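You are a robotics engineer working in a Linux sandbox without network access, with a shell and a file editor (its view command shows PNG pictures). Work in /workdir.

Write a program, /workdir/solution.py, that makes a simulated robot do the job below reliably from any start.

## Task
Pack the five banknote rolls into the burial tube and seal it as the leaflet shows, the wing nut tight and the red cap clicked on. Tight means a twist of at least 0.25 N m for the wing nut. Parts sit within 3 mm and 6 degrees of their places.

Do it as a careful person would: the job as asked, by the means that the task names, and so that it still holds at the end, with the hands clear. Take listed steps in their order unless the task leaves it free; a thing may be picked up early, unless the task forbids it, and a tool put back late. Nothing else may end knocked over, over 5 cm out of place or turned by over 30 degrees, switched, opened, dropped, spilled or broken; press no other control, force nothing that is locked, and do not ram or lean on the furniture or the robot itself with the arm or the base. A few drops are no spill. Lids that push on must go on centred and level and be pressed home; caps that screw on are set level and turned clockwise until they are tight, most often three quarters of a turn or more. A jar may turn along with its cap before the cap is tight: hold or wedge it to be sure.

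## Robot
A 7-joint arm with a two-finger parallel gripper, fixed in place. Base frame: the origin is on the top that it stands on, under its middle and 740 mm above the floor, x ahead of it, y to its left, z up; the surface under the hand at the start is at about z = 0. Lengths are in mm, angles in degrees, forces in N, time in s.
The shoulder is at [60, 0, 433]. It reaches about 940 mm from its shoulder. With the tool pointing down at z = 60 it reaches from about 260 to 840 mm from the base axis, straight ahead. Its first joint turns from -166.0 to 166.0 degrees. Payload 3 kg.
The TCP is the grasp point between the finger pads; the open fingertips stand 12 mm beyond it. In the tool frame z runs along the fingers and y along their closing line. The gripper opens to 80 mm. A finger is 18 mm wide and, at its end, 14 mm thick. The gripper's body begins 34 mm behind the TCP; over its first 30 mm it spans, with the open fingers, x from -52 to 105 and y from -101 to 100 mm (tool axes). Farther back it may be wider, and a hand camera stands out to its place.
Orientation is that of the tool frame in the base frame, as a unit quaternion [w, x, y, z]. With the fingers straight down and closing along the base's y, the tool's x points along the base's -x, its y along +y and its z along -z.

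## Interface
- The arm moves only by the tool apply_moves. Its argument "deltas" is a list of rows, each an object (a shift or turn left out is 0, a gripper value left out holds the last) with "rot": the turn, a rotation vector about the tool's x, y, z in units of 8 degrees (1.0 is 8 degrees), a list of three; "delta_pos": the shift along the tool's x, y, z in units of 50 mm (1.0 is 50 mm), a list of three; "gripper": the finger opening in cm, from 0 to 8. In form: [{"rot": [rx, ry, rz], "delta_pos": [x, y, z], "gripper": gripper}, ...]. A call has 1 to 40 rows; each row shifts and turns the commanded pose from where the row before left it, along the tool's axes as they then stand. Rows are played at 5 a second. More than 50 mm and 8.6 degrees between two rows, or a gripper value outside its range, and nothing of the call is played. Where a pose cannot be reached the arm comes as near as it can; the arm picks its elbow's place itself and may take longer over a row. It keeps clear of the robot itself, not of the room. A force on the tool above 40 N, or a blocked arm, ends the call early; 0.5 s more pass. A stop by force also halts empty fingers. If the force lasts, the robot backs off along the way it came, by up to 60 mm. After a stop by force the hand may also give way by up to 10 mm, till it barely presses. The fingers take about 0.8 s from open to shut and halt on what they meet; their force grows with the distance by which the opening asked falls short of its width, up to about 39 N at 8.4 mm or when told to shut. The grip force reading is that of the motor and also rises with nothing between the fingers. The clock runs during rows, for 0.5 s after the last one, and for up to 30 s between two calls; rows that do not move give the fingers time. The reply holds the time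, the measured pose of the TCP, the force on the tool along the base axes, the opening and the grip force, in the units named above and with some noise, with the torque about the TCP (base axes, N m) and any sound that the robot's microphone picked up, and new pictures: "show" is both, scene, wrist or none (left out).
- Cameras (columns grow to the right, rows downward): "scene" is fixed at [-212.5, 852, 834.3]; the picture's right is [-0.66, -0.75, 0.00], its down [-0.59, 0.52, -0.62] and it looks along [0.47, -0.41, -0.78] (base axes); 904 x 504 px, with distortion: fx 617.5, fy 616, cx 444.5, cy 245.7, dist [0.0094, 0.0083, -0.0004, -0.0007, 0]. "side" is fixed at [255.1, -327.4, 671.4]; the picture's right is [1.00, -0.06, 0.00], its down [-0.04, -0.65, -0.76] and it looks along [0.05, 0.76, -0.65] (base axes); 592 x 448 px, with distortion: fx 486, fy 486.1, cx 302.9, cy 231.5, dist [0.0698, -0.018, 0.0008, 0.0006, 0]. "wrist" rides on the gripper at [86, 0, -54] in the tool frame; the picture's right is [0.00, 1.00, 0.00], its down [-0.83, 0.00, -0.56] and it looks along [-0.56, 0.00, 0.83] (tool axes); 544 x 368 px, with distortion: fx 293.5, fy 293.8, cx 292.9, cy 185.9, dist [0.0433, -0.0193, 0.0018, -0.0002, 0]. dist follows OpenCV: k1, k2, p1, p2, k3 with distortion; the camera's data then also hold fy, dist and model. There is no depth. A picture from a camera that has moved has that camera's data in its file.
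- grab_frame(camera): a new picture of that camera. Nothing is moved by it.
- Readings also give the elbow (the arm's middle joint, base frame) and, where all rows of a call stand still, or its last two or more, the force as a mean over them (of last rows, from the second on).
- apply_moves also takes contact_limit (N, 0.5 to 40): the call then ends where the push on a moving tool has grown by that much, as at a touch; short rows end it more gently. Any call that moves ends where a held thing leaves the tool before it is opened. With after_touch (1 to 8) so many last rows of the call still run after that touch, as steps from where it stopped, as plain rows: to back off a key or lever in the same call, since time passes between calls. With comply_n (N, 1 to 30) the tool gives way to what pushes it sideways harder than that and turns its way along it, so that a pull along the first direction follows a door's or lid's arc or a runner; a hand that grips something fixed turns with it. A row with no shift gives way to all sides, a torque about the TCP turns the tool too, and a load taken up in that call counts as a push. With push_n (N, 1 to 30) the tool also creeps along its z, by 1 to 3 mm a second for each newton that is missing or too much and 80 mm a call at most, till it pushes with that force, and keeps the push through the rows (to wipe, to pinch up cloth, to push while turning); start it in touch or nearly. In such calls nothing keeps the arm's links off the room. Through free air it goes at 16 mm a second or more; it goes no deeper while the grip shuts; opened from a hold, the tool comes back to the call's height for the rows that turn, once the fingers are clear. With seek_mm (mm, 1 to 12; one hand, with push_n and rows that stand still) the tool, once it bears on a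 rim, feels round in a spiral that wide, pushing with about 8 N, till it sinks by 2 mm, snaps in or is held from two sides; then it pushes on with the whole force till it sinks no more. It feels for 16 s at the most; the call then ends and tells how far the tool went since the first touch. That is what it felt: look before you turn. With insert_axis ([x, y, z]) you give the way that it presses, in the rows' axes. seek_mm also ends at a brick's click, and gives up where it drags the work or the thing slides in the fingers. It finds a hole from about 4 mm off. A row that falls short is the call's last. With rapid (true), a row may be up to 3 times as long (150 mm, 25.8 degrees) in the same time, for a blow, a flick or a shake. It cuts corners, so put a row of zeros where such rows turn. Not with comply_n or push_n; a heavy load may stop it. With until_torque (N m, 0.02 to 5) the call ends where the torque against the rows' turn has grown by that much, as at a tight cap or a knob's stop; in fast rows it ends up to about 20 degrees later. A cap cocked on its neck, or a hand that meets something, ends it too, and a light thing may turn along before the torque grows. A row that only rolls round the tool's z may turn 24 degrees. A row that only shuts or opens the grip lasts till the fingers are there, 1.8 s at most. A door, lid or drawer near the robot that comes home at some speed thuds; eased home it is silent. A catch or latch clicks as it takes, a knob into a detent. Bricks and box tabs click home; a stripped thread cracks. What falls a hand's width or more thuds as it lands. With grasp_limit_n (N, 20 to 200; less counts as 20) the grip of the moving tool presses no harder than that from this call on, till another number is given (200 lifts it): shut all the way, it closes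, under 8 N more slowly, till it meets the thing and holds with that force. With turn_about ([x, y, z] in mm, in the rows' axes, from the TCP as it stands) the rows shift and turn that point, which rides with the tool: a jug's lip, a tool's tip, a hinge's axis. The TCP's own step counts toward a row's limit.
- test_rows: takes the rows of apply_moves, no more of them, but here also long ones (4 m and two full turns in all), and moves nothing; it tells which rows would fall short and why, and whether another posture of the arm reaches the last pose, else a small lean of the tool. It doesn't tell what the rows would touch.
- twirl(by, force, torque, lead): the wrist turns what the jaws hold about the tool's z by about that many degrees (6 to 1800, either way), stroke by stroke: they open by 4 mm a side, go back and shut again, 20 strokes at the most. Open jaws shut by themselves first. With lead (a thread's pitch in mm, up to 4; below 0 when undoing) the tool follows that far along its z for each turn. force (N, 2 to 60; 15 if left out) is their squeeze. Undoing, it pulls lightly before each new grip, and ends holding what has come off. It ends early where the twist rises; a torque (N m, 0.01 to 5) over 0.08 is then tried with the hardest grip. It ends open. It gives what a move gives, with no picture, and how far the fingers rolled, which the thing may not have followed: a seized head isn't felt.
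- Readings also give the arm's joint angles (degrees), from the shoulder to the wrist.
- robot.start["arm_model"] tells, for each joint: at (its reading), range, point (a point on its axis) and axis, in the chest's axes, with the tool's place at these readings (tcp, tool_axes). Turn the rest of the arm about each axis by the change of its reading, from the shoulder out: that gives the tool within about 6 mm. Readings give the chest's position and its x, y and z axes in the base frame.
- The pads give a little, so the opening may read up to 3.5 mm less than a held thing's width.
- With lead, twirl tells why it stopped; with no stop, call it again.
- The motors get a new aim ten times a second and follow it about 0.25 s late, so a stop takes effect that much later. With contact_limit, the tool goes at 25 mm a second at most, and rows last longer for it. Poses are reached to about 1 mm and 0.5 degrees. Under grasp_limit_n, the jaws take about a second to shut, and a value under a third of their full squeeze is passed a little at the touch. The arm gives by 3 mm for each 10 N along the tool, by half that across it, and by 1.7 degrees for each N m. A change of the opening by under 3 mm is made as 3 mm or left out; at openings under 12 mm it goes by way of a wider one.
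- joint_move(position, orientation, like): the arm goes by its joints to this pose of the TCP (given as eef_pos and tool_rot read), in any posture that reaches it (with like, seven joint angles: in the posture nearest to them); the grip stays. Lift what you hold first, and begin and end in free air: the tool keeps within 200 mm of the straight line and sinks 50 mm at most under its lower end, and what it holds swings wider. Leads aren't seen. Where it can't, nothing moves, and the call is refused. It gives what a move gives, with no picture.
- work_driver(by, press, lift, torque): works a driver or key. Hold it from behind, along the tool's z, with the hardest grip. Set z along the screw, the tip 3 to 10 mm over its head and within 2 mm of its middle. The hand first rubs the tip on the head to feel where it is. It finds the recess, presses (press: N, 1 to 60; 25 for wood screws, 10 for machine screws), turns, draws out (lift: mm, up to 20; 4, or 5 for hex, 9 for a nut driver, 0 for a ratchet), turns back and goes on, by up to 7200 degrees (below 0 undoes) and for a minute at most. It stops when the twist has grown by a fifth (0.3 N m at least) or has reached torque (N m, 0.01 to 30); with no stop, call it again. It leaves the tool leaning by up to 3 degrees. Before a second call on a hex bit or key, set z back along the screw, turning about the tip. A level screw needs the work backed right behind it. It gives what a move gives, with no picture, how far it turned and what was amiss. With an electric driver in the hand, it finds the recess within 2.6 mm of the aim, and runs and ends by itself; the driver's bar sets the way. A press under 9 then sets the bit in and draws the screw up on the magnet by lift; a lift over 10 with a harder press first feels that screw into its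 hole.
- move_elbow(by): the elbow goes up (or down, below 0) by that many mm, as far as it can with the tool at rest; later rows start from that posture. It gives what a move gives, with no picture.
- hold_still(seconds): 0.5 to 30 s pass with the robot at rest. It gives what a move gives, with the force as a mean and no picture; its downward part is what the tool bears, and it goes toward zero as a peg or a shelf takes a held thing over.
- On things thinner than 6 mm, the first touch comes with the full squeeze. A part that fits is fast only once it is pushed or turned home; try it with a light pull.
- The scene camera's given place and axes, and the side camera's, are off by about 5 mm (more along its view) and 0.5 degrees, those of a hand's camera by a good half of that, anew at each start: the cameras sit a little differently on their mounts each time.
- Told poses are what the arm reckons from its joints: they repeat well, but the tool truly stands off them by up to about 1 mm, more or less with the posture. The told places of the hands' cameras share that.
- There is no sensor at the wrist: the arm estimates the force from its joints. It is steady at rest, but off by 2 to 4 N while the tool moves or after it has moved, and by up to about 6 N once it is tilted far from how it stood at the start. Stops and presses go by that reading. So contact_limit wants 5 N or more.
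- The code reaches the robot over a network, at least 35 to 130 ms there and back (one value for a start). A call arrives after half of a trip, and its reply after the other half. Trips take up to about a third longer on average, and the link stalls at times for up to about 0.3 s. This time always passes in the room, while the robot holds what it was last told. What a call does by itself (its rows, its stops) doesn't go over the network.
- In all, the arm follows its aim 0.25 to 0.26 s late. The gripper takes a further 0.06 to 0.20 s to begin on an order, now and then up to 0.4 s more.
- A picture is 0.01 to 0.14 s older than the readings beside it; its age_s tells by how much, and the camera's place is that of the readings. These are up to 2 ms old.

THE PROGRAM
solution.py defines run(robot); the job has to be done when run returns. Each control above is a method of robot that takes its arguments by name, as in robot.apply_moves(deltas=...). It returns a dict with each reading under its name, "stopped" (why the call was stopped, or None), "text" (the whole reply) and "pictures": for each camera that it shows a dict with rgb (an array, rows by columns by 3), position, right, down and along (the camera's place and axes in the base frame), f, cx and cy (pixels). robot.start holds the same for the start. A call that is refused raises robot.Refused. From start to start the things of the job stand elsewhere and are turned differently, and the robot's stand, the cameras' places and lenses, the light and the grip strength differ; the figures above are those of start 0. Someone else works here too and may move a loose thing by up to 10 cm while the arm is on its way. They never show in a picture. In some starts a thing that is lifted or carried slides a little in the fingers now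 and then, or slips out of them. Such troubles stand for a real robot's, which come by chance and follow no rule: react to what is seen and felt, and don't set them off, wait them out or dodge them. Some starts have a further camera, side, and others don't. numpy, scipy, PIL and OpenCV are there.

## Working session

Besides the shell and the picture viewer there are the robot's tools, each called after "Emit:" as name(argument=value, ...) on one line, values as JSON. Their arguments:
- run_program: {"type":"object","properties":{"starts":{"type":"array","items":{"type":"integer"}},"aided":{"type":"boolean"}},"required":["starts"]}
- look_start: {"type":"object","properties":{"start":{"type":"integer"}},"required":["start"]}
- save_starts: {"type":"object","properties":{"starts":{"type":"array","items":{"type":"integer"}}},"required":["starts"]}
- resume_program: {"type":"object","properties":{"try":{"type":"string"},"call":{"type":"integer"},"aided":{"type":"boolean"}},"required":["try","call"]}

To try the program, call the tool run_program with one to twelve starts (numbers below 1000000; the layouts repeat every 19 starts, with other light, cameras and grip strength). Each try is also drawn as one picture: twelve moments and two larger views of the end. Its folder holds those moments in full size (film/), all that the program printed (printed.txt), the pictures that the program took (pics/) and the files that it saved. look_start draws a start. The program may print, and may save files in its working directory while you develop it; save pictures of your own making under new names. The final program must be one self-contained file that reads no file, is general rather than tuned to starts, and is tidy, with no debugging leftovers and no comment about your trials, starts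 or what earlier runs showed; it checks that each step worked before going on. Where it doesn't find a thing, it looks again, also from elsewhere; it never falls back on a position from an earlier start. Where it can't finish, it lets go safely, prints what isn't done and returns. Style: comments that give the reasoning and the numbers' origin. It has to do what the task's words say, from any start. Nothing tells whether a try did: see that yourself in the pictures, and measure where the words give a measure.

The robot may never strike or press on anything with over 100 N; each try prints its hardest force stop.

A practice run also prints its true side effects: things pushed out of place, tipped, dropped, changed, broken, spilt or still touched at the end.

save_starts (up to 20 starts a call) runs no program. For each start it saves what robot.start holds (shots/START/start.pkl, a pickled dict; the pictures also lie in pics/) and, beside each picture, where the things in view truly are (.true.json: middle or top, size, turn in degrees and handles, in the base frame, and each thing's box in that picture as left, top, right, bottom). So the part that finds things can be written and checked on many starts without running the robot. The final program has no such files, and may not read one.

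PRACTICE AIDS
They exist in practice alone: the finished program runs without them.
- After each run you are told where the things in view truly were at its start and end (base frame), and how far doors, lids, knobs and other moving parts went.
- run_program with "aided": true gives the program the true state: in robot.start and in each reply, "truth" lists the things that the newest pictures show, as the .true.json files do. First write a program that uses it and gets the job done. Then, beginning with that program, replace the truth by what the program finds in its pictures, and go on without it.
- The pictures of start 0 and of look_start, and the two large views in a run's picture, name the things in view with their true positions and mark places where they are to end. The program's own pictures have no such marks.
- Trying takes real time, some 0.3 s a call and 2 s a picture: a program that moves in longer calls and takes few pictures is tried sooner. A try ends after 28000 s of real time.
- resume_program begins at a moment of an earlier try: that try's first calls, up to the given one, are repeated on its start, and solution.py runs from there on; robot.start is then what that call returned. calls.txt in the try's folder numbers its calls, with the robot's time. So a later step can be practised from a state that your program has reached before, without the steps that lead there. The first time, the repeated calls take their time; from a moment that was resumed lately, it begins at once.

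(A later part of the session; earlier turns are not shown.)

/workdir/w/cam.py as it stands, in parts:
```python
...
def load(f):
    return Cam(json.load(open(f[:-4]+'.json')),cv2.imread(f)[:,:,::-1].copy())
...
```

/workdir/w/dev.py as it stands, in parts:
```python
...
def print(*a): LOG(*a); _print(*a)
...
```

```bash
cd /workdir && cut -c1-240 runs/022_start99/log.txt | head -60; ls runs | grep -E "start99$"; tail -30 runs/022_start99/solution.py; cat src/f_bench.py
```

```text
q [-63.    9.3  39.7 137.3 -10.1  35.9 -15.5]
#33 0s plan puck p[ 520.  -192.4  264.2] w80.0 g0.1 F[0. 0. 0.] take=98.91 leave=45.86 lean=38 w=54.0
   #34 JM asked [-58.7  -1.   79.1 169.5  36.6  48.8 -35.1] got [-48.2   1.4  57.5 161.   23.8  44.8 -29. ]
   #34 STOP joint_move: the force on the tool passed its limit at 200 N (the readings are from after the stop); the commanded pose is now the measured one
the arm was stopped on its way (the force on the tool passed its limit at 200 N (the readings are from after the stop); the commanded pose is now the measured one) clock: 4.5
eef_pos: [328.3, 83.5, 187.4]
tool_rot: [-0.203, -0.148, 0.955, 0.155]
force: [-1.0, -1.4, 3.5]
torque: [-0.27, -0.04, -0.06]
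width: 80.0
grasp_force: 0.0
joint angles: [-48.2, 1.4, 57.5, 161.0, 23.8, 44.8, -29.0]
elbow: [147.0, 7.9, 748.2]
chest position: [-0.2, 0.0, 433.1]
chest axes: [[1.0, 0.0001, 0.0], [-0.0001, 1.0, 0.0], [0.0, 0.0, 1.0]]
stops so far: 1, the hardest at 200 N
stopped: the force on the tool passed its limit at 200 N (the readings are from after the stop); the commanded pose is now the measured one
022_start99
023_start99
        cv2.imwrite(f'v{n:03d}_{what.replace(" ","")}.png',_draw(views[-1],group or [found],[],found,f'{n} {what} {found.name}'))
        v=views[-1]; pickle.dump(dict(rgb=v.rgb.astype(np.uint8),T=v.T,told=v.told,focal=v.focal,centre=v.centre,dist=v.dist,clear=v.clear,tool=a.tool,width=a.width,name=found.name,thing=thing.T,found=found.T),open(f'p{n:03d}_{what.replace(" ","")}.pkl','wb'))
    else:
        s+=f" p{a.tool[:3,3]} w{a.width} g{a.reply['grasp_force']} F{a.force}"
        if goal is not None: s+=f" off{a.tool[:3,3]-goal[:3,3]}"
    LOG(s,' '.join(f'{k}={round(v,2) if isinstance(v,float) else v}' for k,v in d.items() if v is not None and k!='stopped'))
Hands.trace=_trace
_persist=Job.persist
def _p(self,name,work): _persist(self,name,work); save(self,name)
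Job.persist=_p
_run=run
def run(robot): _run(Count(robot))
def save(b,tag):
    st=dict(n=b.robot.n,mount=b.mount,camera=b.camera,board=b.board.T,foot=b.foot.T,leaflet=b.leaflet.T,loose=[(t.name,t.T,t.doubt) for t in b.loose],built=[(t.name,t.T,False) for t in b.built],held=b.held and (b.held.name,b.held.T),aim=b.arm.aim)
    pickle.dump(st,open(f'state{b.robot.n:03d}.pkl','wb')); LOG(f'== {tag} at call {b.robot.n}')
def restore(cls,robot,st):
    b=cls.__new__(cls); b.robot=Count(robot,st['n']); b.arm=Arm(b.robot); A=np.array
    b.mount,b.camera=A(st['mount']),A(st['camera']); b.lay_out(A(st['board'])); b.foot=Thing(FOOT,A(st['foot'])); b.leaflet=Thing(LEAFLET,A(st['leaflet']))
    b.hold=None; b.loose,b.built=([Thing(SHAPES[x[0]],A(x[1]),*x[2:]) for x in st[k]] for k in('loose','built')); b.held=st['held'] and Thing(SHAPES[st['held'][0]],A(st['held'][1])); b.arm.aim=A(st['aim'])
    return b


ST={'n': 33, 'mount': [[0.9999541618559755, -0.002901285222355185, 0.009124512642981907, 0.6456389253637083], [0.002900728382088455, 0.9999957901212595, 7.426042788458441e-05, 1.9090145272235912], [-0.00912468968057214, -4.778929112817317e-05, 0.9999583680105971, 2.0482828694701913], [0.0, 0.0, 0.0, 1.0]], 'camera': [[-0.0007916360914489078, -0.8273594997710487, -0.561672174360541, 85.60000000000002], [0.9999994062589824, -0.00023435256841315035, -0.001064218284144769, 0.5], [0.0007488617905495952, -0.561672683346335, 0.8273591940557289, -54.400000000000034], [0.0, 0.0, 0.0, 1.0]], 'board': [[0.9999992227163859, 0.001226612221811409, -0.00022358238147938663, 317.9000499467052], [-0.0012266517249774754, 0.9999992320631511, -0.00017663140647966946, -50.756375162337825], [0.0002233655515402934, 0.00017690552690088774, 0.9999999594061316, -0.026764704080221455], [0.0, 0.0, 0.0, 1.0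]], 'foot': [[0.9999992227163859, 0.001226612221811409, -0.00022358238147938663, 347.7696798623233], [-0.0012266517249774754, 0.9999992320631511, -0.00017663140647966946, -50.59482424442555], [0.0002233655515402934, 0.00017690552690088774, 0.9999999594061316, 7.979935937715041], [0.0, 0.0, 0.0, 1.0]], 'leaflet': [[0.9999988922196841, 0.0014715811143383784, -0.00022362564401057154, 486.10088641469156], [-0.0014716206152135909, 0.9999989015761261, -0.0001765766304011868, -50.66591781848108], [0.00022336555154029336, 0.0001769055269008877, 0.9999999594061315, 0.010741945852084909], [0.0, 0.0, 0.0, 1.0]], 'loose': [['pipe', [[0.9999999968853786, -7.892554898323902e-05, 8.917751542113991e-10, 365.85488629236227], [7.892554898323944e-05, 0.9999999968853787, -4.524777623941611e-10, -183.7049703387107], [-8.917394392159001e-10, 4.525481445396794e-10, 0.9999999999999996, 8.000000055177262], [0.0, 0.0, 0.0, 1.0]], np.False_], ['lid', [[0.9999993672303158, 0.0011249617627488017, -5.541058211233854e-10, 239.23482605185347], [-0.0011249617627488015, 0.9999993672303159, -8.324840579722696e-10, -225.95144633526152], [5.53168955324029e-10, 8.331068829878775e-10, 0.9999999999999999, 8.000000051467575], [0.0, 0.0, 0.0, 1.0]], np.False_], ['carrier', [[0.99999674228197, 0.0025525331431378016, 8.788055074521616e-10, 240.03636966364923], [-0.002552533143137803, 0.9999967422819697, 4.771841422769072e-10, 119.44559700209835], [-8.775846138099165e-10, -4.794257672881974e-10, 0.9999999999999994, 8.000000050500065], [0.0, 0.0, 0.0, 1.0]], np.False_], ['puck', [[0.9999980406829071, -0.001979553067555211, 9.924750387939164e-10, 217.9632894563383], [0.0019795530675552103, 0.999998040682907, 1.2378707714220156e-10, 19.47093167571831], [-9.927181346219536e-10, -1.2182217769684053e-10, 1.0000000000000002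, 8.000000027003129], [0.0, 0.0, 0.0, 1.0]], np.False_], ['roll', [[0.9999999983134841, -5.8077816028245146e-05, 7.365888619696345e-10, 461.19715691375586], [5.807781602824561e-05, 0.9999999983134839, -6.763410640056228e-10, 273.585430755334], [-7.365495753160902e-10, 6.763838412500814e-10, 1.0000000000000002, 8.100000001659307], [0.0, 0.0, 0.0, 1.0]], np.False_], ['roll', [[0.999999997745561, 6.714818566623532e-05, 2.836644627050995e-10, 465.2563964736853], [-6.714818566623559e-05, 0.9999999977455608, 9.589303286976121e-10, 227.8432077426192], [-2.836000721930005e-10, -9.589493751208092e-10, 1.0000000000000002, 8.100000001652866], [0.0, 0.0, 0.0, 1.0]], np.False_], ['roll', [[-0.9997394654307831, -0.004722499672596227, -0.02233157533660359, 332.30383330137175], [0.022331326186795345, 0.00010548816689326652, -0.9997506192761199, 365.06099730274036], [0.0047236776891554505, -0.9999888433723093, -1.002973390235277e-09, 11.940054766718232], [0.0, 0.0, 0.0, 1.0]], np.True_], ['roll', [[0.9987070044996684, 0.010485392870118996, 0.04974309700509444, 282.11971353439174], [-0.04974035569304437, -0.0005222213971711388, 0.9987620458849753, 305.58506262471377], [0.010498389344485399, -0.9999448903920514, 1.003686619694869e-09, 11.946773615930486], [0.0, 0.0, 0.0, 1.0]], np.True_], ['roll', [[0.9991675592022531, 0.0009231378502581196, 0.04078402204689539, 205.7097772584385], [-0.04078400463927869, -3.7681626099036244e-05, 0.9991679856488993, 308.59194241343016], [0.0009239065945882457, -0.9999995731982114, -1.000008521523356e-09, 11.935416608293556], [0.0, 0.0, 0.0, 1.0]], np.True_], ['cap', [[-0.986182270100403, -0.01212448362411435, 0.16521963272100745, 432.5214139649697], [-0.16520714756092497, -0.002031115764149387, -0.9862567986906532, -386.64426180187115], [0.012293434605462875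, -0.9999244328776058, -1.0000635763023314e-09, 15.368415015183043], [0.0, 0.0, 0.0, 1.0]], True], ['washer', [[0.9892568844738604, -0.14242084269763922, 0.032971504156861675, 195.68496592326085], [0.14565233996641014, 0.9409551743358288, -0.3055957390948697, -410.4567977952264], [0.012498495244664967, 0.30711506549813655, 0.9515903131919192, 4.515671411680529], [0.0, 0.0, 0.0, 1.0]], True], ['nut', [[0.9644700304239663, -0.2641922792475066, -1.644413074245571e-10, 222.27941515230685], [0.26419227924750655, 0.9644700304239666, 9.867281647169282e-10, -356.7653692942549], [-1.0208729369349441e-10, -9.951138502942814e-10, 0.9999999999999994, 8.000000009261964], [0.0, 0.0, 0.0, 1.0]], True]], 'built': [['ring', [[0.9850197974009149, -0.1724402015237102, 0.00061288393920625, 348.48287784432614], [0.1724397839491021, 0.985019826862967, 0.00067941036050918, -51.24225458295754], [-0.0007208604911675331, -0.0005635470815982348, 0.9999995813873319, 17.850618789419343], [0.0, 0.0, 0.0, 1.0]], False]], 'held': None, 'aim': [[-0.7167981212956499, -0.17429623599023042, -0.6751453735505152, 339.7], [-0.13318557606332226, 0.9846515135451942, -0.11279627299622538, 4.9], [0.6844428797465189, 0.009067468929966647, -0.7290100996361409, 238.93891622734375], [0.0, 0.0, 0.0, 1.0]]}


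JM=1
def run(robot):
    b=restore(Job,robot,ST); b.shunned=[]; LOG('q',b.arm.q)
    try: b.fetch('puck')
    except Trouble as e: print(e, b.arm.reply['text'])

# ---------------------------------------------------------------------------------------------
# The bench: what is where, and the looks that keep this up to date

# Joint moves keep above this layer, so they clear even things that were moved unseen: with the
# route's margin it is as high as the pipe, the tallest loose thing.
LOW_LAYER = Thing(Shape([box((-1500, 1500), (-1500, 1500), (-300, 102))], 500), np.eye(4))
TRAVEL_HEIGHT = 135.0

# The parts and their numbers, easiest to find first, so that each masks its edges for the harder ones.
KIT = {"pipe": 1, "lid": 1, "carrier": 1, "ring": 1, "puck": 1, "roll": 5, "cap": 1, "washer": 1, "nut": 1}

# The least merit of a find: between that of true finds (0.4 to 0.7, less for the nut and the thin
# ring) and that of the best chance match.
SURE = {"lid": 0.36, "washer": 0.32, "pipe": 0.39, "carrier": 0.3, "ring": 0.27, "nut": 0.27}


def sure(name):
    return SURE.get(name, 0.2)


class Bench:
    def __init__(self, robot):
        self.robot, self.arm = robot, Arm(robot)
        # What a step may end in: a failed check, a refused call, or a fit with nothing to go on.
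        self.mishaps = (Trouble, robot.Refused, ValueError, cv2.error)
        self.mount = np.eye(4)
        self.camera = inv(self.arm.tool) @ View(robot.start["pictures"]["wrist"]).told
        self.loose, self.built, self.fallen = [], [], set()     # the last by name
        self.held = self.hold = None        # the thing in the hand, posed in the tool frame, and how

    def lay_out(self, board):
        self.board, self.table = Thing(BOARD, board), Thing(TABLE, np.eye(4))
        self.frame, self.fittings, self.walls = (Thing(s, board) for s in (FRAME, FITTINGS, WALLS))
        self.foot = Thing(FOOT, board @ shift(FOOT_PLACE))
        self.leaflet = Thing(LEAFLET, board @ shift(LEAFLET_PLACE))
        self.heading = heading_of(board[:, 0])

    def things(self, *but):
        fixed = [self.table, self.board, self.frame, self.fittings, self.walls, self.foot, self.leaflet]
        return [t for t in fixed + [STAND] + self.built + self.loose if t not in but]

    def screens(self, *but):
        """What may hide a part from the camera."""
        load = [self.held.moved(self.arm.tool)] if self.held else []
        return self.things(self.table, self.board, self.frame, self.walls, *but) + load

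    def level(self, place):
        return BOARD_TOP if (np.abs(put(inv(self.board.T), place)[:2]) < BOARD_HALF).all() else 0.0

    def body(self):
        """Points all over the hand and its load, in the tool frame."""
        return np.concatenate([hand_points(self.arm.width)[::3]] + ([self.held.skin] if self.held else []))

    def suspect(self, thing, T):
        """Count a thing as loose and in doubt, at this pose."""
        self.loose = [t for t in self.loose if t is not thing] + [Thing(thing.shape, T, doubt=True)]
        return self.loose[-1]

    # -- Looking

    def travel(self, q):
        self.arm.travel(q, self.things() + [LOW_LAYER], self.body())

    def look(self, **options):
        """A picture from the hand at rest, without the fingers."""
        self.arm.move(rest=1, loaded=True, show="wrist", **options)
        view = View(self.arm.reply["pictures"]["wrist"], self.mount)
        view.clear = view.without([put(self.arm.tool, block.corners) for block in fingers(self.arm.width)], 2)
        return view

    def look_at(self, target, distance, facing=None, period=360, lean=34):
        """A picture from that far off a point, heading near facing and leaning near lean (34 looks
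        straight down) as far as the arm can."""
        things, screens = self.things() + [LOW_LAYER], [STAND, TRUNK, self.leaflet]
        points, options = self.body(), []
        for heading, slant in itertools.product(range(0, 360, 15), (0, 12, 24, 40)):
            T = stance(heading, lean - slant)
            eye = T @ self.camera
            T = shift(target - eye[:3, 2] * distance - eye[:3, 3]) @ T
            T = raised(T, max(0, TRAVEL_HEIGHT - put(T, points)[:, 2].min()))
            cost = slant + (0 if facing is None else 0.8 * abs(wrap(heading - facing, period)))
            cost += 60 * hidden(target[None] + 10 * Z, (T @ self.camera)[:3, 3], screens)[0]
            options.append((cost + 0.05 * norm(twist(self.arm.tool, T)), T))
        best = (np.inf, None)
        for cost, T in sorted(options, key=lambda o: o[0]):
            if cost < best[0] and gap(put(T, points), things + [TRUNK]) > 25:
                found = best_posture([T], things, self.arm.q)
                if found and cost + found[0] < best[0]:
                    best = cost + found[0], found[1][-1]
        if best[1] is None:
            raise Trouble("no place to look from")
        self.travel(best[1])
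        return self.look()

    def sweep(self, x=0.0, facing=0.0, end=380):
        """Pictures from above all along the board, each overlapping half of the last."""
        ys = np.arange(-end, end + 1, 190) * (-1 if put(inv(self.board.T), self.arm.tool[:3, 3])[1] > 0 else 1)
        views = []
        for y in ys:
            try:
                views.append(self.look_at(put(self.board.T, [x, y, 0]), 420, self.heading + facing, 180))
            except Trouble as trouble:
                print(f"One place was not looked at: {trouble}.")
        return views

    def survey(self):
        """Find the board, calibrate the hand camera on it, and find the leaflet and the parts."""
        views = [View(picture) for picture in self.robot.start["pictures"].values()]
        for bearing in (0, -50, 50, -100, 100, None):
            board = rough_board(views)
            if board is not None:
                break
            if bearing is None:
                raise Trouble("the green board is nowhere to be seen")
            self.lay_out(shift([5000, 0, 0]))       # nothing is known: only the stand is in the way
            views.append(self.look_at(SHOULDER * [1, 1, 0] + spin(2, bearing) @ X * 380, 520))
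        for least in (0.33, 0.3, 0.25):     # a true fit of the foot has a likeness of 0.4 to 0.6
            self.lay_out(board)
            views = self.sweep()
            board = rough_board(views)
            if board is None:
                break
            steps, yaws = np.arange(-21, 22, 3), np.arange(-3, 3.1, 0.75)
            board = best_motion(Thing(BOARD, board), slides(board, steps, steps, yaws), views, [])[1].T
            self.lay_out(board)
            self.find_leaflet(views)
            # Views from three sides tell the camera's own offset from the board's.
            views += [self.look_at(self.foot.middle - 40 * Z, 290, self.heading + side, lean=22)
                      for side in (-90, 0, 90)]
            self.mount, board, miss = calibrate(views, board, [STAND])
            self.lay_out(board)
            self.trace("calibrated", miss=miss, foot=str([round(evidence(self.foot, [view], [STAND])[0], 2) for view in views[-3:]]))
            if miss < 0.5 and all(evidence(self.foot, [view], [STAND])[0] > least for view in views[-3:]):
                self.find_leaflet(views)
                self.foot = fit(self.foot, views[-3:], [], [0.6, 0.6, 0, 0, 0, 0], (2, 1.5))
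                self.stock(views)
                return
        raise Trouble("the board and the foot could not be made out")

    def find_leaflet(self, views):
        """The leaflet stands behind the board, but not always at its middle."""
        motions = slides(self.leaflet.T, range(-12, 40, 4), range(-110, 111, 4), range(-8, 9, 2))
        self.leaflet = fit(best_motion(self.leaflet, motions, views, [])[1], views, [], [5, 5, 0, 0, 0, 2])

    # -- Finding

    def search(self, name, views, near=None, but=()):
        """Candidates (merit, thing) for a part that is not among the known ones, best first."""
        # A thing may have been moved by 10 cm, and one that fell may have rolled farther.
        half = 280 if name in self.fallen else 150
        region = Region(self.board.T, 340, 760) if near is None else Region(shift(near * [1, 1, 0]), half, half)
        found = [candidate for fallen in {False, name in self.fallen}
                 for candidate in self.candidates(SHAPES[name], views, region, self.screens(*but), fallen)]
        return sorted(found, key=lambda f: -f[0])

    def decoys(self, shape, others, fallen):
        """Sets of points on the known things that could pass for a part in a picture."""
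        if fallen and shape.tint:       # its colour gives it away even on top of other things
            return [t.skin for t in others if t.shape in (shape, LEAFLET)]
        marks = [joined(s.creases(20))[0] for s in FITTINGS.solids + FRAME.solids if fallen or shape.name in STEEL]
        marks += [line_points(a, b, 20)[0] for a, b in rectangle(147, 347, BOARD_TOP) if fallen]
        return ([t.skin for t in others if t not in (self.fittings, STAND)]
                + [put(self.board.T, points) for points in marks])

    def candidates(self, shape, views, region, others, fallen):
        """The best fit at each clue to a part that rests in an ordinary way, or as a fall left it."""
        masks = [view.without(self.decoys(shape, others, fallen), 3) for view in views]
        places = clues(shape, views, masks, region, (14, 6) if shape.name == "ring" else (8, 0), fallen)
        for place in places + [region.T[:3, 3]] * fallen:       # it may lean on a thing that is masked
            # Only a fall takes a part more than 22 cm past the board's end, where other things lie.
            astray = abs(put(inv(self.board.T), place)[1]) > 570 and shape.name not in self.fallen
            if not astray and gap(place[None] + 20 * Z, [self.walls]) > 0:
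                ways = (self.landings if fallen else self.restings)(shape.name, place)
                fits = [self.settled(merit, thing, views, others)
                        for merit, thing in poses_near(shape, place, ways, views, others, fallen)
                        if self.possible(thing, others)]
                yield from sorted(fits, key=lambda f: -f[0])[:1]

    def possible(self, thing, others):
        """Whether a find keeps out of the known things, which a falling part may have shifted a little."""
        solid = [t for t in others if t is not self.fittings or thing.name in STEEL]
        return gap(thing.middle[None], solid) > 5 and gap(thing.skin, solid) > (-8 if self.fallen else -4)

    def restings(self, name, place):
        """The ways (attitude, level) in which a part can rest about here. At the board's edge it
        may be on either side, and washer and nut may be propped on it by 15 to 35 degrees."""
        local = put(inv(self.board.T), place)[:2]
        beyond, flat = np.abs(local) - BOARD_HALF, ATTITUDES.get(name, UPRIGHT)
        levels = [BOARD_TOP] * bool(beyond.max() < 14) + [0.0] * bool(beyond.max() > -14)
        ways = [(R, level + 3 * (name == "ring")) for level in levels for R in flat]
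        if name in STEEL and -14 < beyond.max() < 25:
            sides = self.heading + np.array([90 - 90 * np.sign(local[0]), 90 * np.sign(local[1])])
            ways += [(tipped(tilt, outward) @ R, 0.0) for outward in sides[beyond > -14]
                     for tilt in (18, 30) for R in flat if R[2, 2] > 0.99]
            if name == "nut":       # on the rim of its hub and the corner of one wing
                ways += [(R, 0.0) for R in turned([tipped(32, 0)], 12)]
        return ways

    def landings(self, name, place):
        """The ways in which a fall can leave a part about here. A roll may also lie on the cups."""
        levels = [self.level(place) + 4]
        if name == "roll" and norm((place - self.foot.middle)[:2]) < 90:
            levels.append(BOARD_TOP + SEATS["carrier"] + CUP_RIM - 4)
        return list(itertools.product(tumbles(name), levels))

    def settled(self, merit, thing, views, others):
        """A find that is nearly flat, made to rest on the table, the board or the rails if it fits
        about as well there: that is surer than the pictures' idea of its height and tilt. One that
        is tilted counts for less unless it touches what would hold it so."""
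        tilt, up = tilt_of(thing.T), thing.T[:3, 2]
        rest = min((0, 90, 180, LYING.get(thing.name, 0)), key=lambda angle: abs(angle - tilt))
        fallen = thing.name in self.fallen
        props = [self.table, self.board] + ([self.frame] + others if fallen else [])
        afloat = sorted(abs(gap(thing.skin, [prop])) for prop in props)[0 if tilt > 100 else 1]
        propped = merit * np.clip(1.15 - 0.1 * afloat, 0.7, 1)
        if abs(tilt - rest) > (22 if thing.name in ("cap", "roll") else 9):
            return propped, thing
        flat = thing.moved(about(thing.middle, swing(up, tipped(rest, heading_of(up)) @ Z)))
        if rest == LYING["nut"]:        # on both wing tips
            wings, level = flat.T[:3, 0], unit(np.cross(Z, up))
            flat = flat.moved(about(thing.middle, swing(wings, level * np.sign(wings @ level))))
        ray = thing.middle - min((view.eye for view in views), key=lambda eye: norm(eye - thing.middle))
        rests = []
        for level in (0, BOARD_TOP) + (RAIL_TOP,) * (thing.name == "ring"):
            rested = flat.moved(shift(ray / ray[2] * (level - flat.skin[:, 2].min())))
            rested = fit(rested, views, others, [2, 2, 0, 0, 0, 4], (3, 2, 1.5))
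            off_board = (np.abs(put(inv(self.board.T), rested.middle)[:2]) - BOARD_HALF).max()
            borne = {0: True, BOARD_TOP: off_board < 3, RAIL_TOP: gap(rested.skin, [self.fittings]) < 1}
            if borne[level] and gap(rested.skin, [self.board, self.fittings]) > -2:
                rests.append((merit_of(rested, views, others), rested))
        return max([(max(0.75 * merit, 0.92 * propped * fallen), thing)] + rests, key=lambda r: r[0])

    def stock(self, views):
        """Take stock of the loose parts."""
        for name, count in KIT.items():
            for _ in range(min(count, 3)):
                for merit, thing in self.search(name, views) if count else ():
                    # The small parts are only guesses for now; they get a close look in their turn.
                    least = sure(name) * (0.5 if name in SMALL else 1)
                    apart = gap(thing.skin, self.loose) > -4 and gap(thing.middle[None], self.loose) > 5
                    if count and merit > least and apart:
                        self.loose.append(Thing(thing.shape, thing.T, name in SMALL or tilt_of(thing.T) > 5))
                        count -= 1

    def review(self, view, *but):
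        """Someone may have moved a thing: look nearby for those that this picture should show
        and does not."""
        for thing in [t for t in self.loose if t not in but]:
            others = self.screens(thing)
            in_sight = evidence(thing, [view], others)[1] > 0.75
            if in_sight and merit_of(thing, [view], others) < 0.5 * sure(thing.name):
                merit, found = (self.search(thing.name, [view], thing.middle, [thing]) or [(0, None)])[0]
                if merit > sure(thing.name):
                    self.suspect(thing, found.T)
```

```bash
cd /workdir && cat runs/022_start99/calls.txt; ls runs | grep -E "^02[0-4]"; head -12 runs/023_start99/log.txt | cut -c1-220; tail -12 runs/023_start99/solution.py | cut -c1-200; python3 - <<'E'
import json,glob
for s in (4,):
    for f in glob.glob(f'shots/{s}/**/*.true.json',recursive=True)[:1]:
        d=json.load(open(f))
        d=d if isinstance(d,list) else d.get('things',d)
        for t in d:
            if 'foot' in t['name']: print(s,t['name'],t.get('centre'))
E
```

```text
1 4.5 s joint_move
020_start76
020_start77
020_start78
020_start79
020_start80
020_start81
020_start82
020_start83
020_start88
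020_start89
020_start90
020_start92
021_start92
022_start100
022_start101
022_start102
022_start103
022_start104
022_start105
022_start111
022_start95
022_start96
022_start97
022_start98
022_start99
023_start100
023_start101
023_start102
023_start103
023_start104
023_start105
023_start111
023_start95
023_start96
023_start97
023_start98
023_start99
024_start95
   #7 JM asked [ 14.5  -5.2  10.8 139.5  15.   77.5  17.5] got [  8.1  -5.5  17.  139.7  15.4  77.4  16.9]
#16 25s calibrated p[348.4  -4.  261.7] w80.0 g0.0 F[-2.  -1.5  0.7] miss=0.22 foot=[np.float64(0.5), np.float64(0.48), np.float64(0.48)]
#16 25s plan ring p[348.4  -4.  261.7] w80.0 g0.0 F[-2.  -1.5  0.7] take=23.54 leave=37.34 lean=38 w=6.0
#18 58s relocated ring d[ 0.3 -0.1  0. ] r[-0.  0. -0.] E[-0.1  0.1  0. ] t0/0 merit=0.48 sights=0.88
#20 60s relocated ring d[-0.3  0.   0. ] r[0. 0. 0.] E[-0.4  0.2  0. ] t0/0 merit=0.43 sights=0.84
#23 64s gripped p[334.  172.5  27.9] w5.0 g42.6 F[-0.5 -1.1  0.5] off[0.1 0.1 0.9] 
#26 68s in hand ring d[-0.   0.6  0.3] r[-0.3 -0.7 -0. ] E[-0.5  0.3  0.2] t1/0 merit=0.42
#26 68s stack None d[ 0.1 -0.4 -0.1] r[ 0.1  0.1 -0. ] 
#28 70s in hand ring d[-0.2  0.1 -0.2] r[-0.7  0.4  0. ] E[0.  0.9 0.1] t1/1 merit=0.48
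#28 70s stack None d[-0.2  0.2 -0.2] r[-0.2 -0.  -0. ] 
#30 79s lowered p[314.6  43.1  48.3] w5.0 g43.3 F[-1.9 -1.   1. ] off[ 0.3 -0.2 16.8] lift=17.58
#33 83s stack None d[-0.2  0.1  0. ] r[-0.2  0.  -0. ] 
def _p(self,name,work): _persist(self,name,work); save(self,name)
Job.persist=_p
_run=run
def run(robot): _run(Count(robot))
def save(b,tag):
    st=dict(n=b.robot.n,mount=b.mount,camera=b.camera,board=b.board.T,foot=b.foot.T,leaflet=b.leaflet.T,loose=[(t.name,t.T,t.doubt) for t in b.loose],built=[(t.name,t.T,False) for t in b.built],held=b
    pickle.dump(st,open(f'state{b.robot.n:03d}.pkl','wb')); LOG(f'== {tag} at call {b.robot.n}')
def restore(cls,robot,st):
    b=cls.__new__(cls); b.robot=Count(robot,st['n']); b.arm=Arm(b.robot); A=np.array
    b.mount,b.camera=A(st['mount']),A(st['camera']); b.lay_out(A(st['board'])); b.foot=Thing(FOOT,A(st['foot'])); b.leaflet=Thing(LEAFLET,A(st['leaflet']))
    b.hold=None; b.loose,b.built=([Thing(SHAPES[x[0]],A(x[1]),*x[2:]) for x in st[k]] for k in('loose','built')); b.held=st['held'] and Thing(SHAPES[st['held'][0]],A(st['held'][1])); b.arm.aim=A(st['a
    return b
4 tube foot [348.0, 0.0, 101.0]
```

View /workdir/runs/022_start99/film.png

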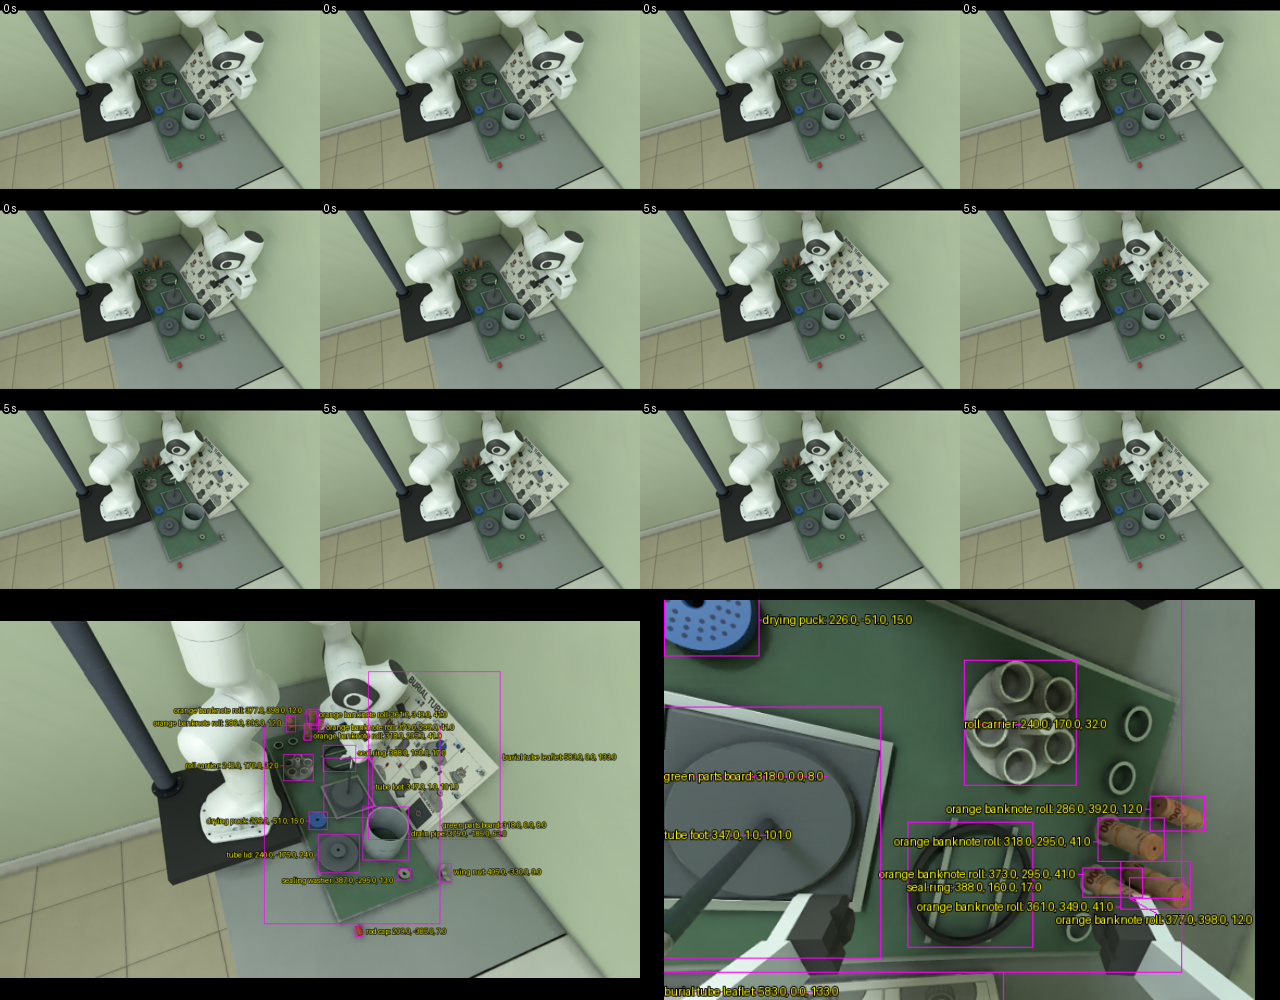

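```bash
cd /workdir && cmp solution.py w/final_048.py && wc -l solution.py && grep -n -E "trace|open\(|pickle|truth" solution.py
```

```text
2355 solution.py
523:    with spare degrees left to each joint. The path begins at its tightest pose; rows retrace it
```

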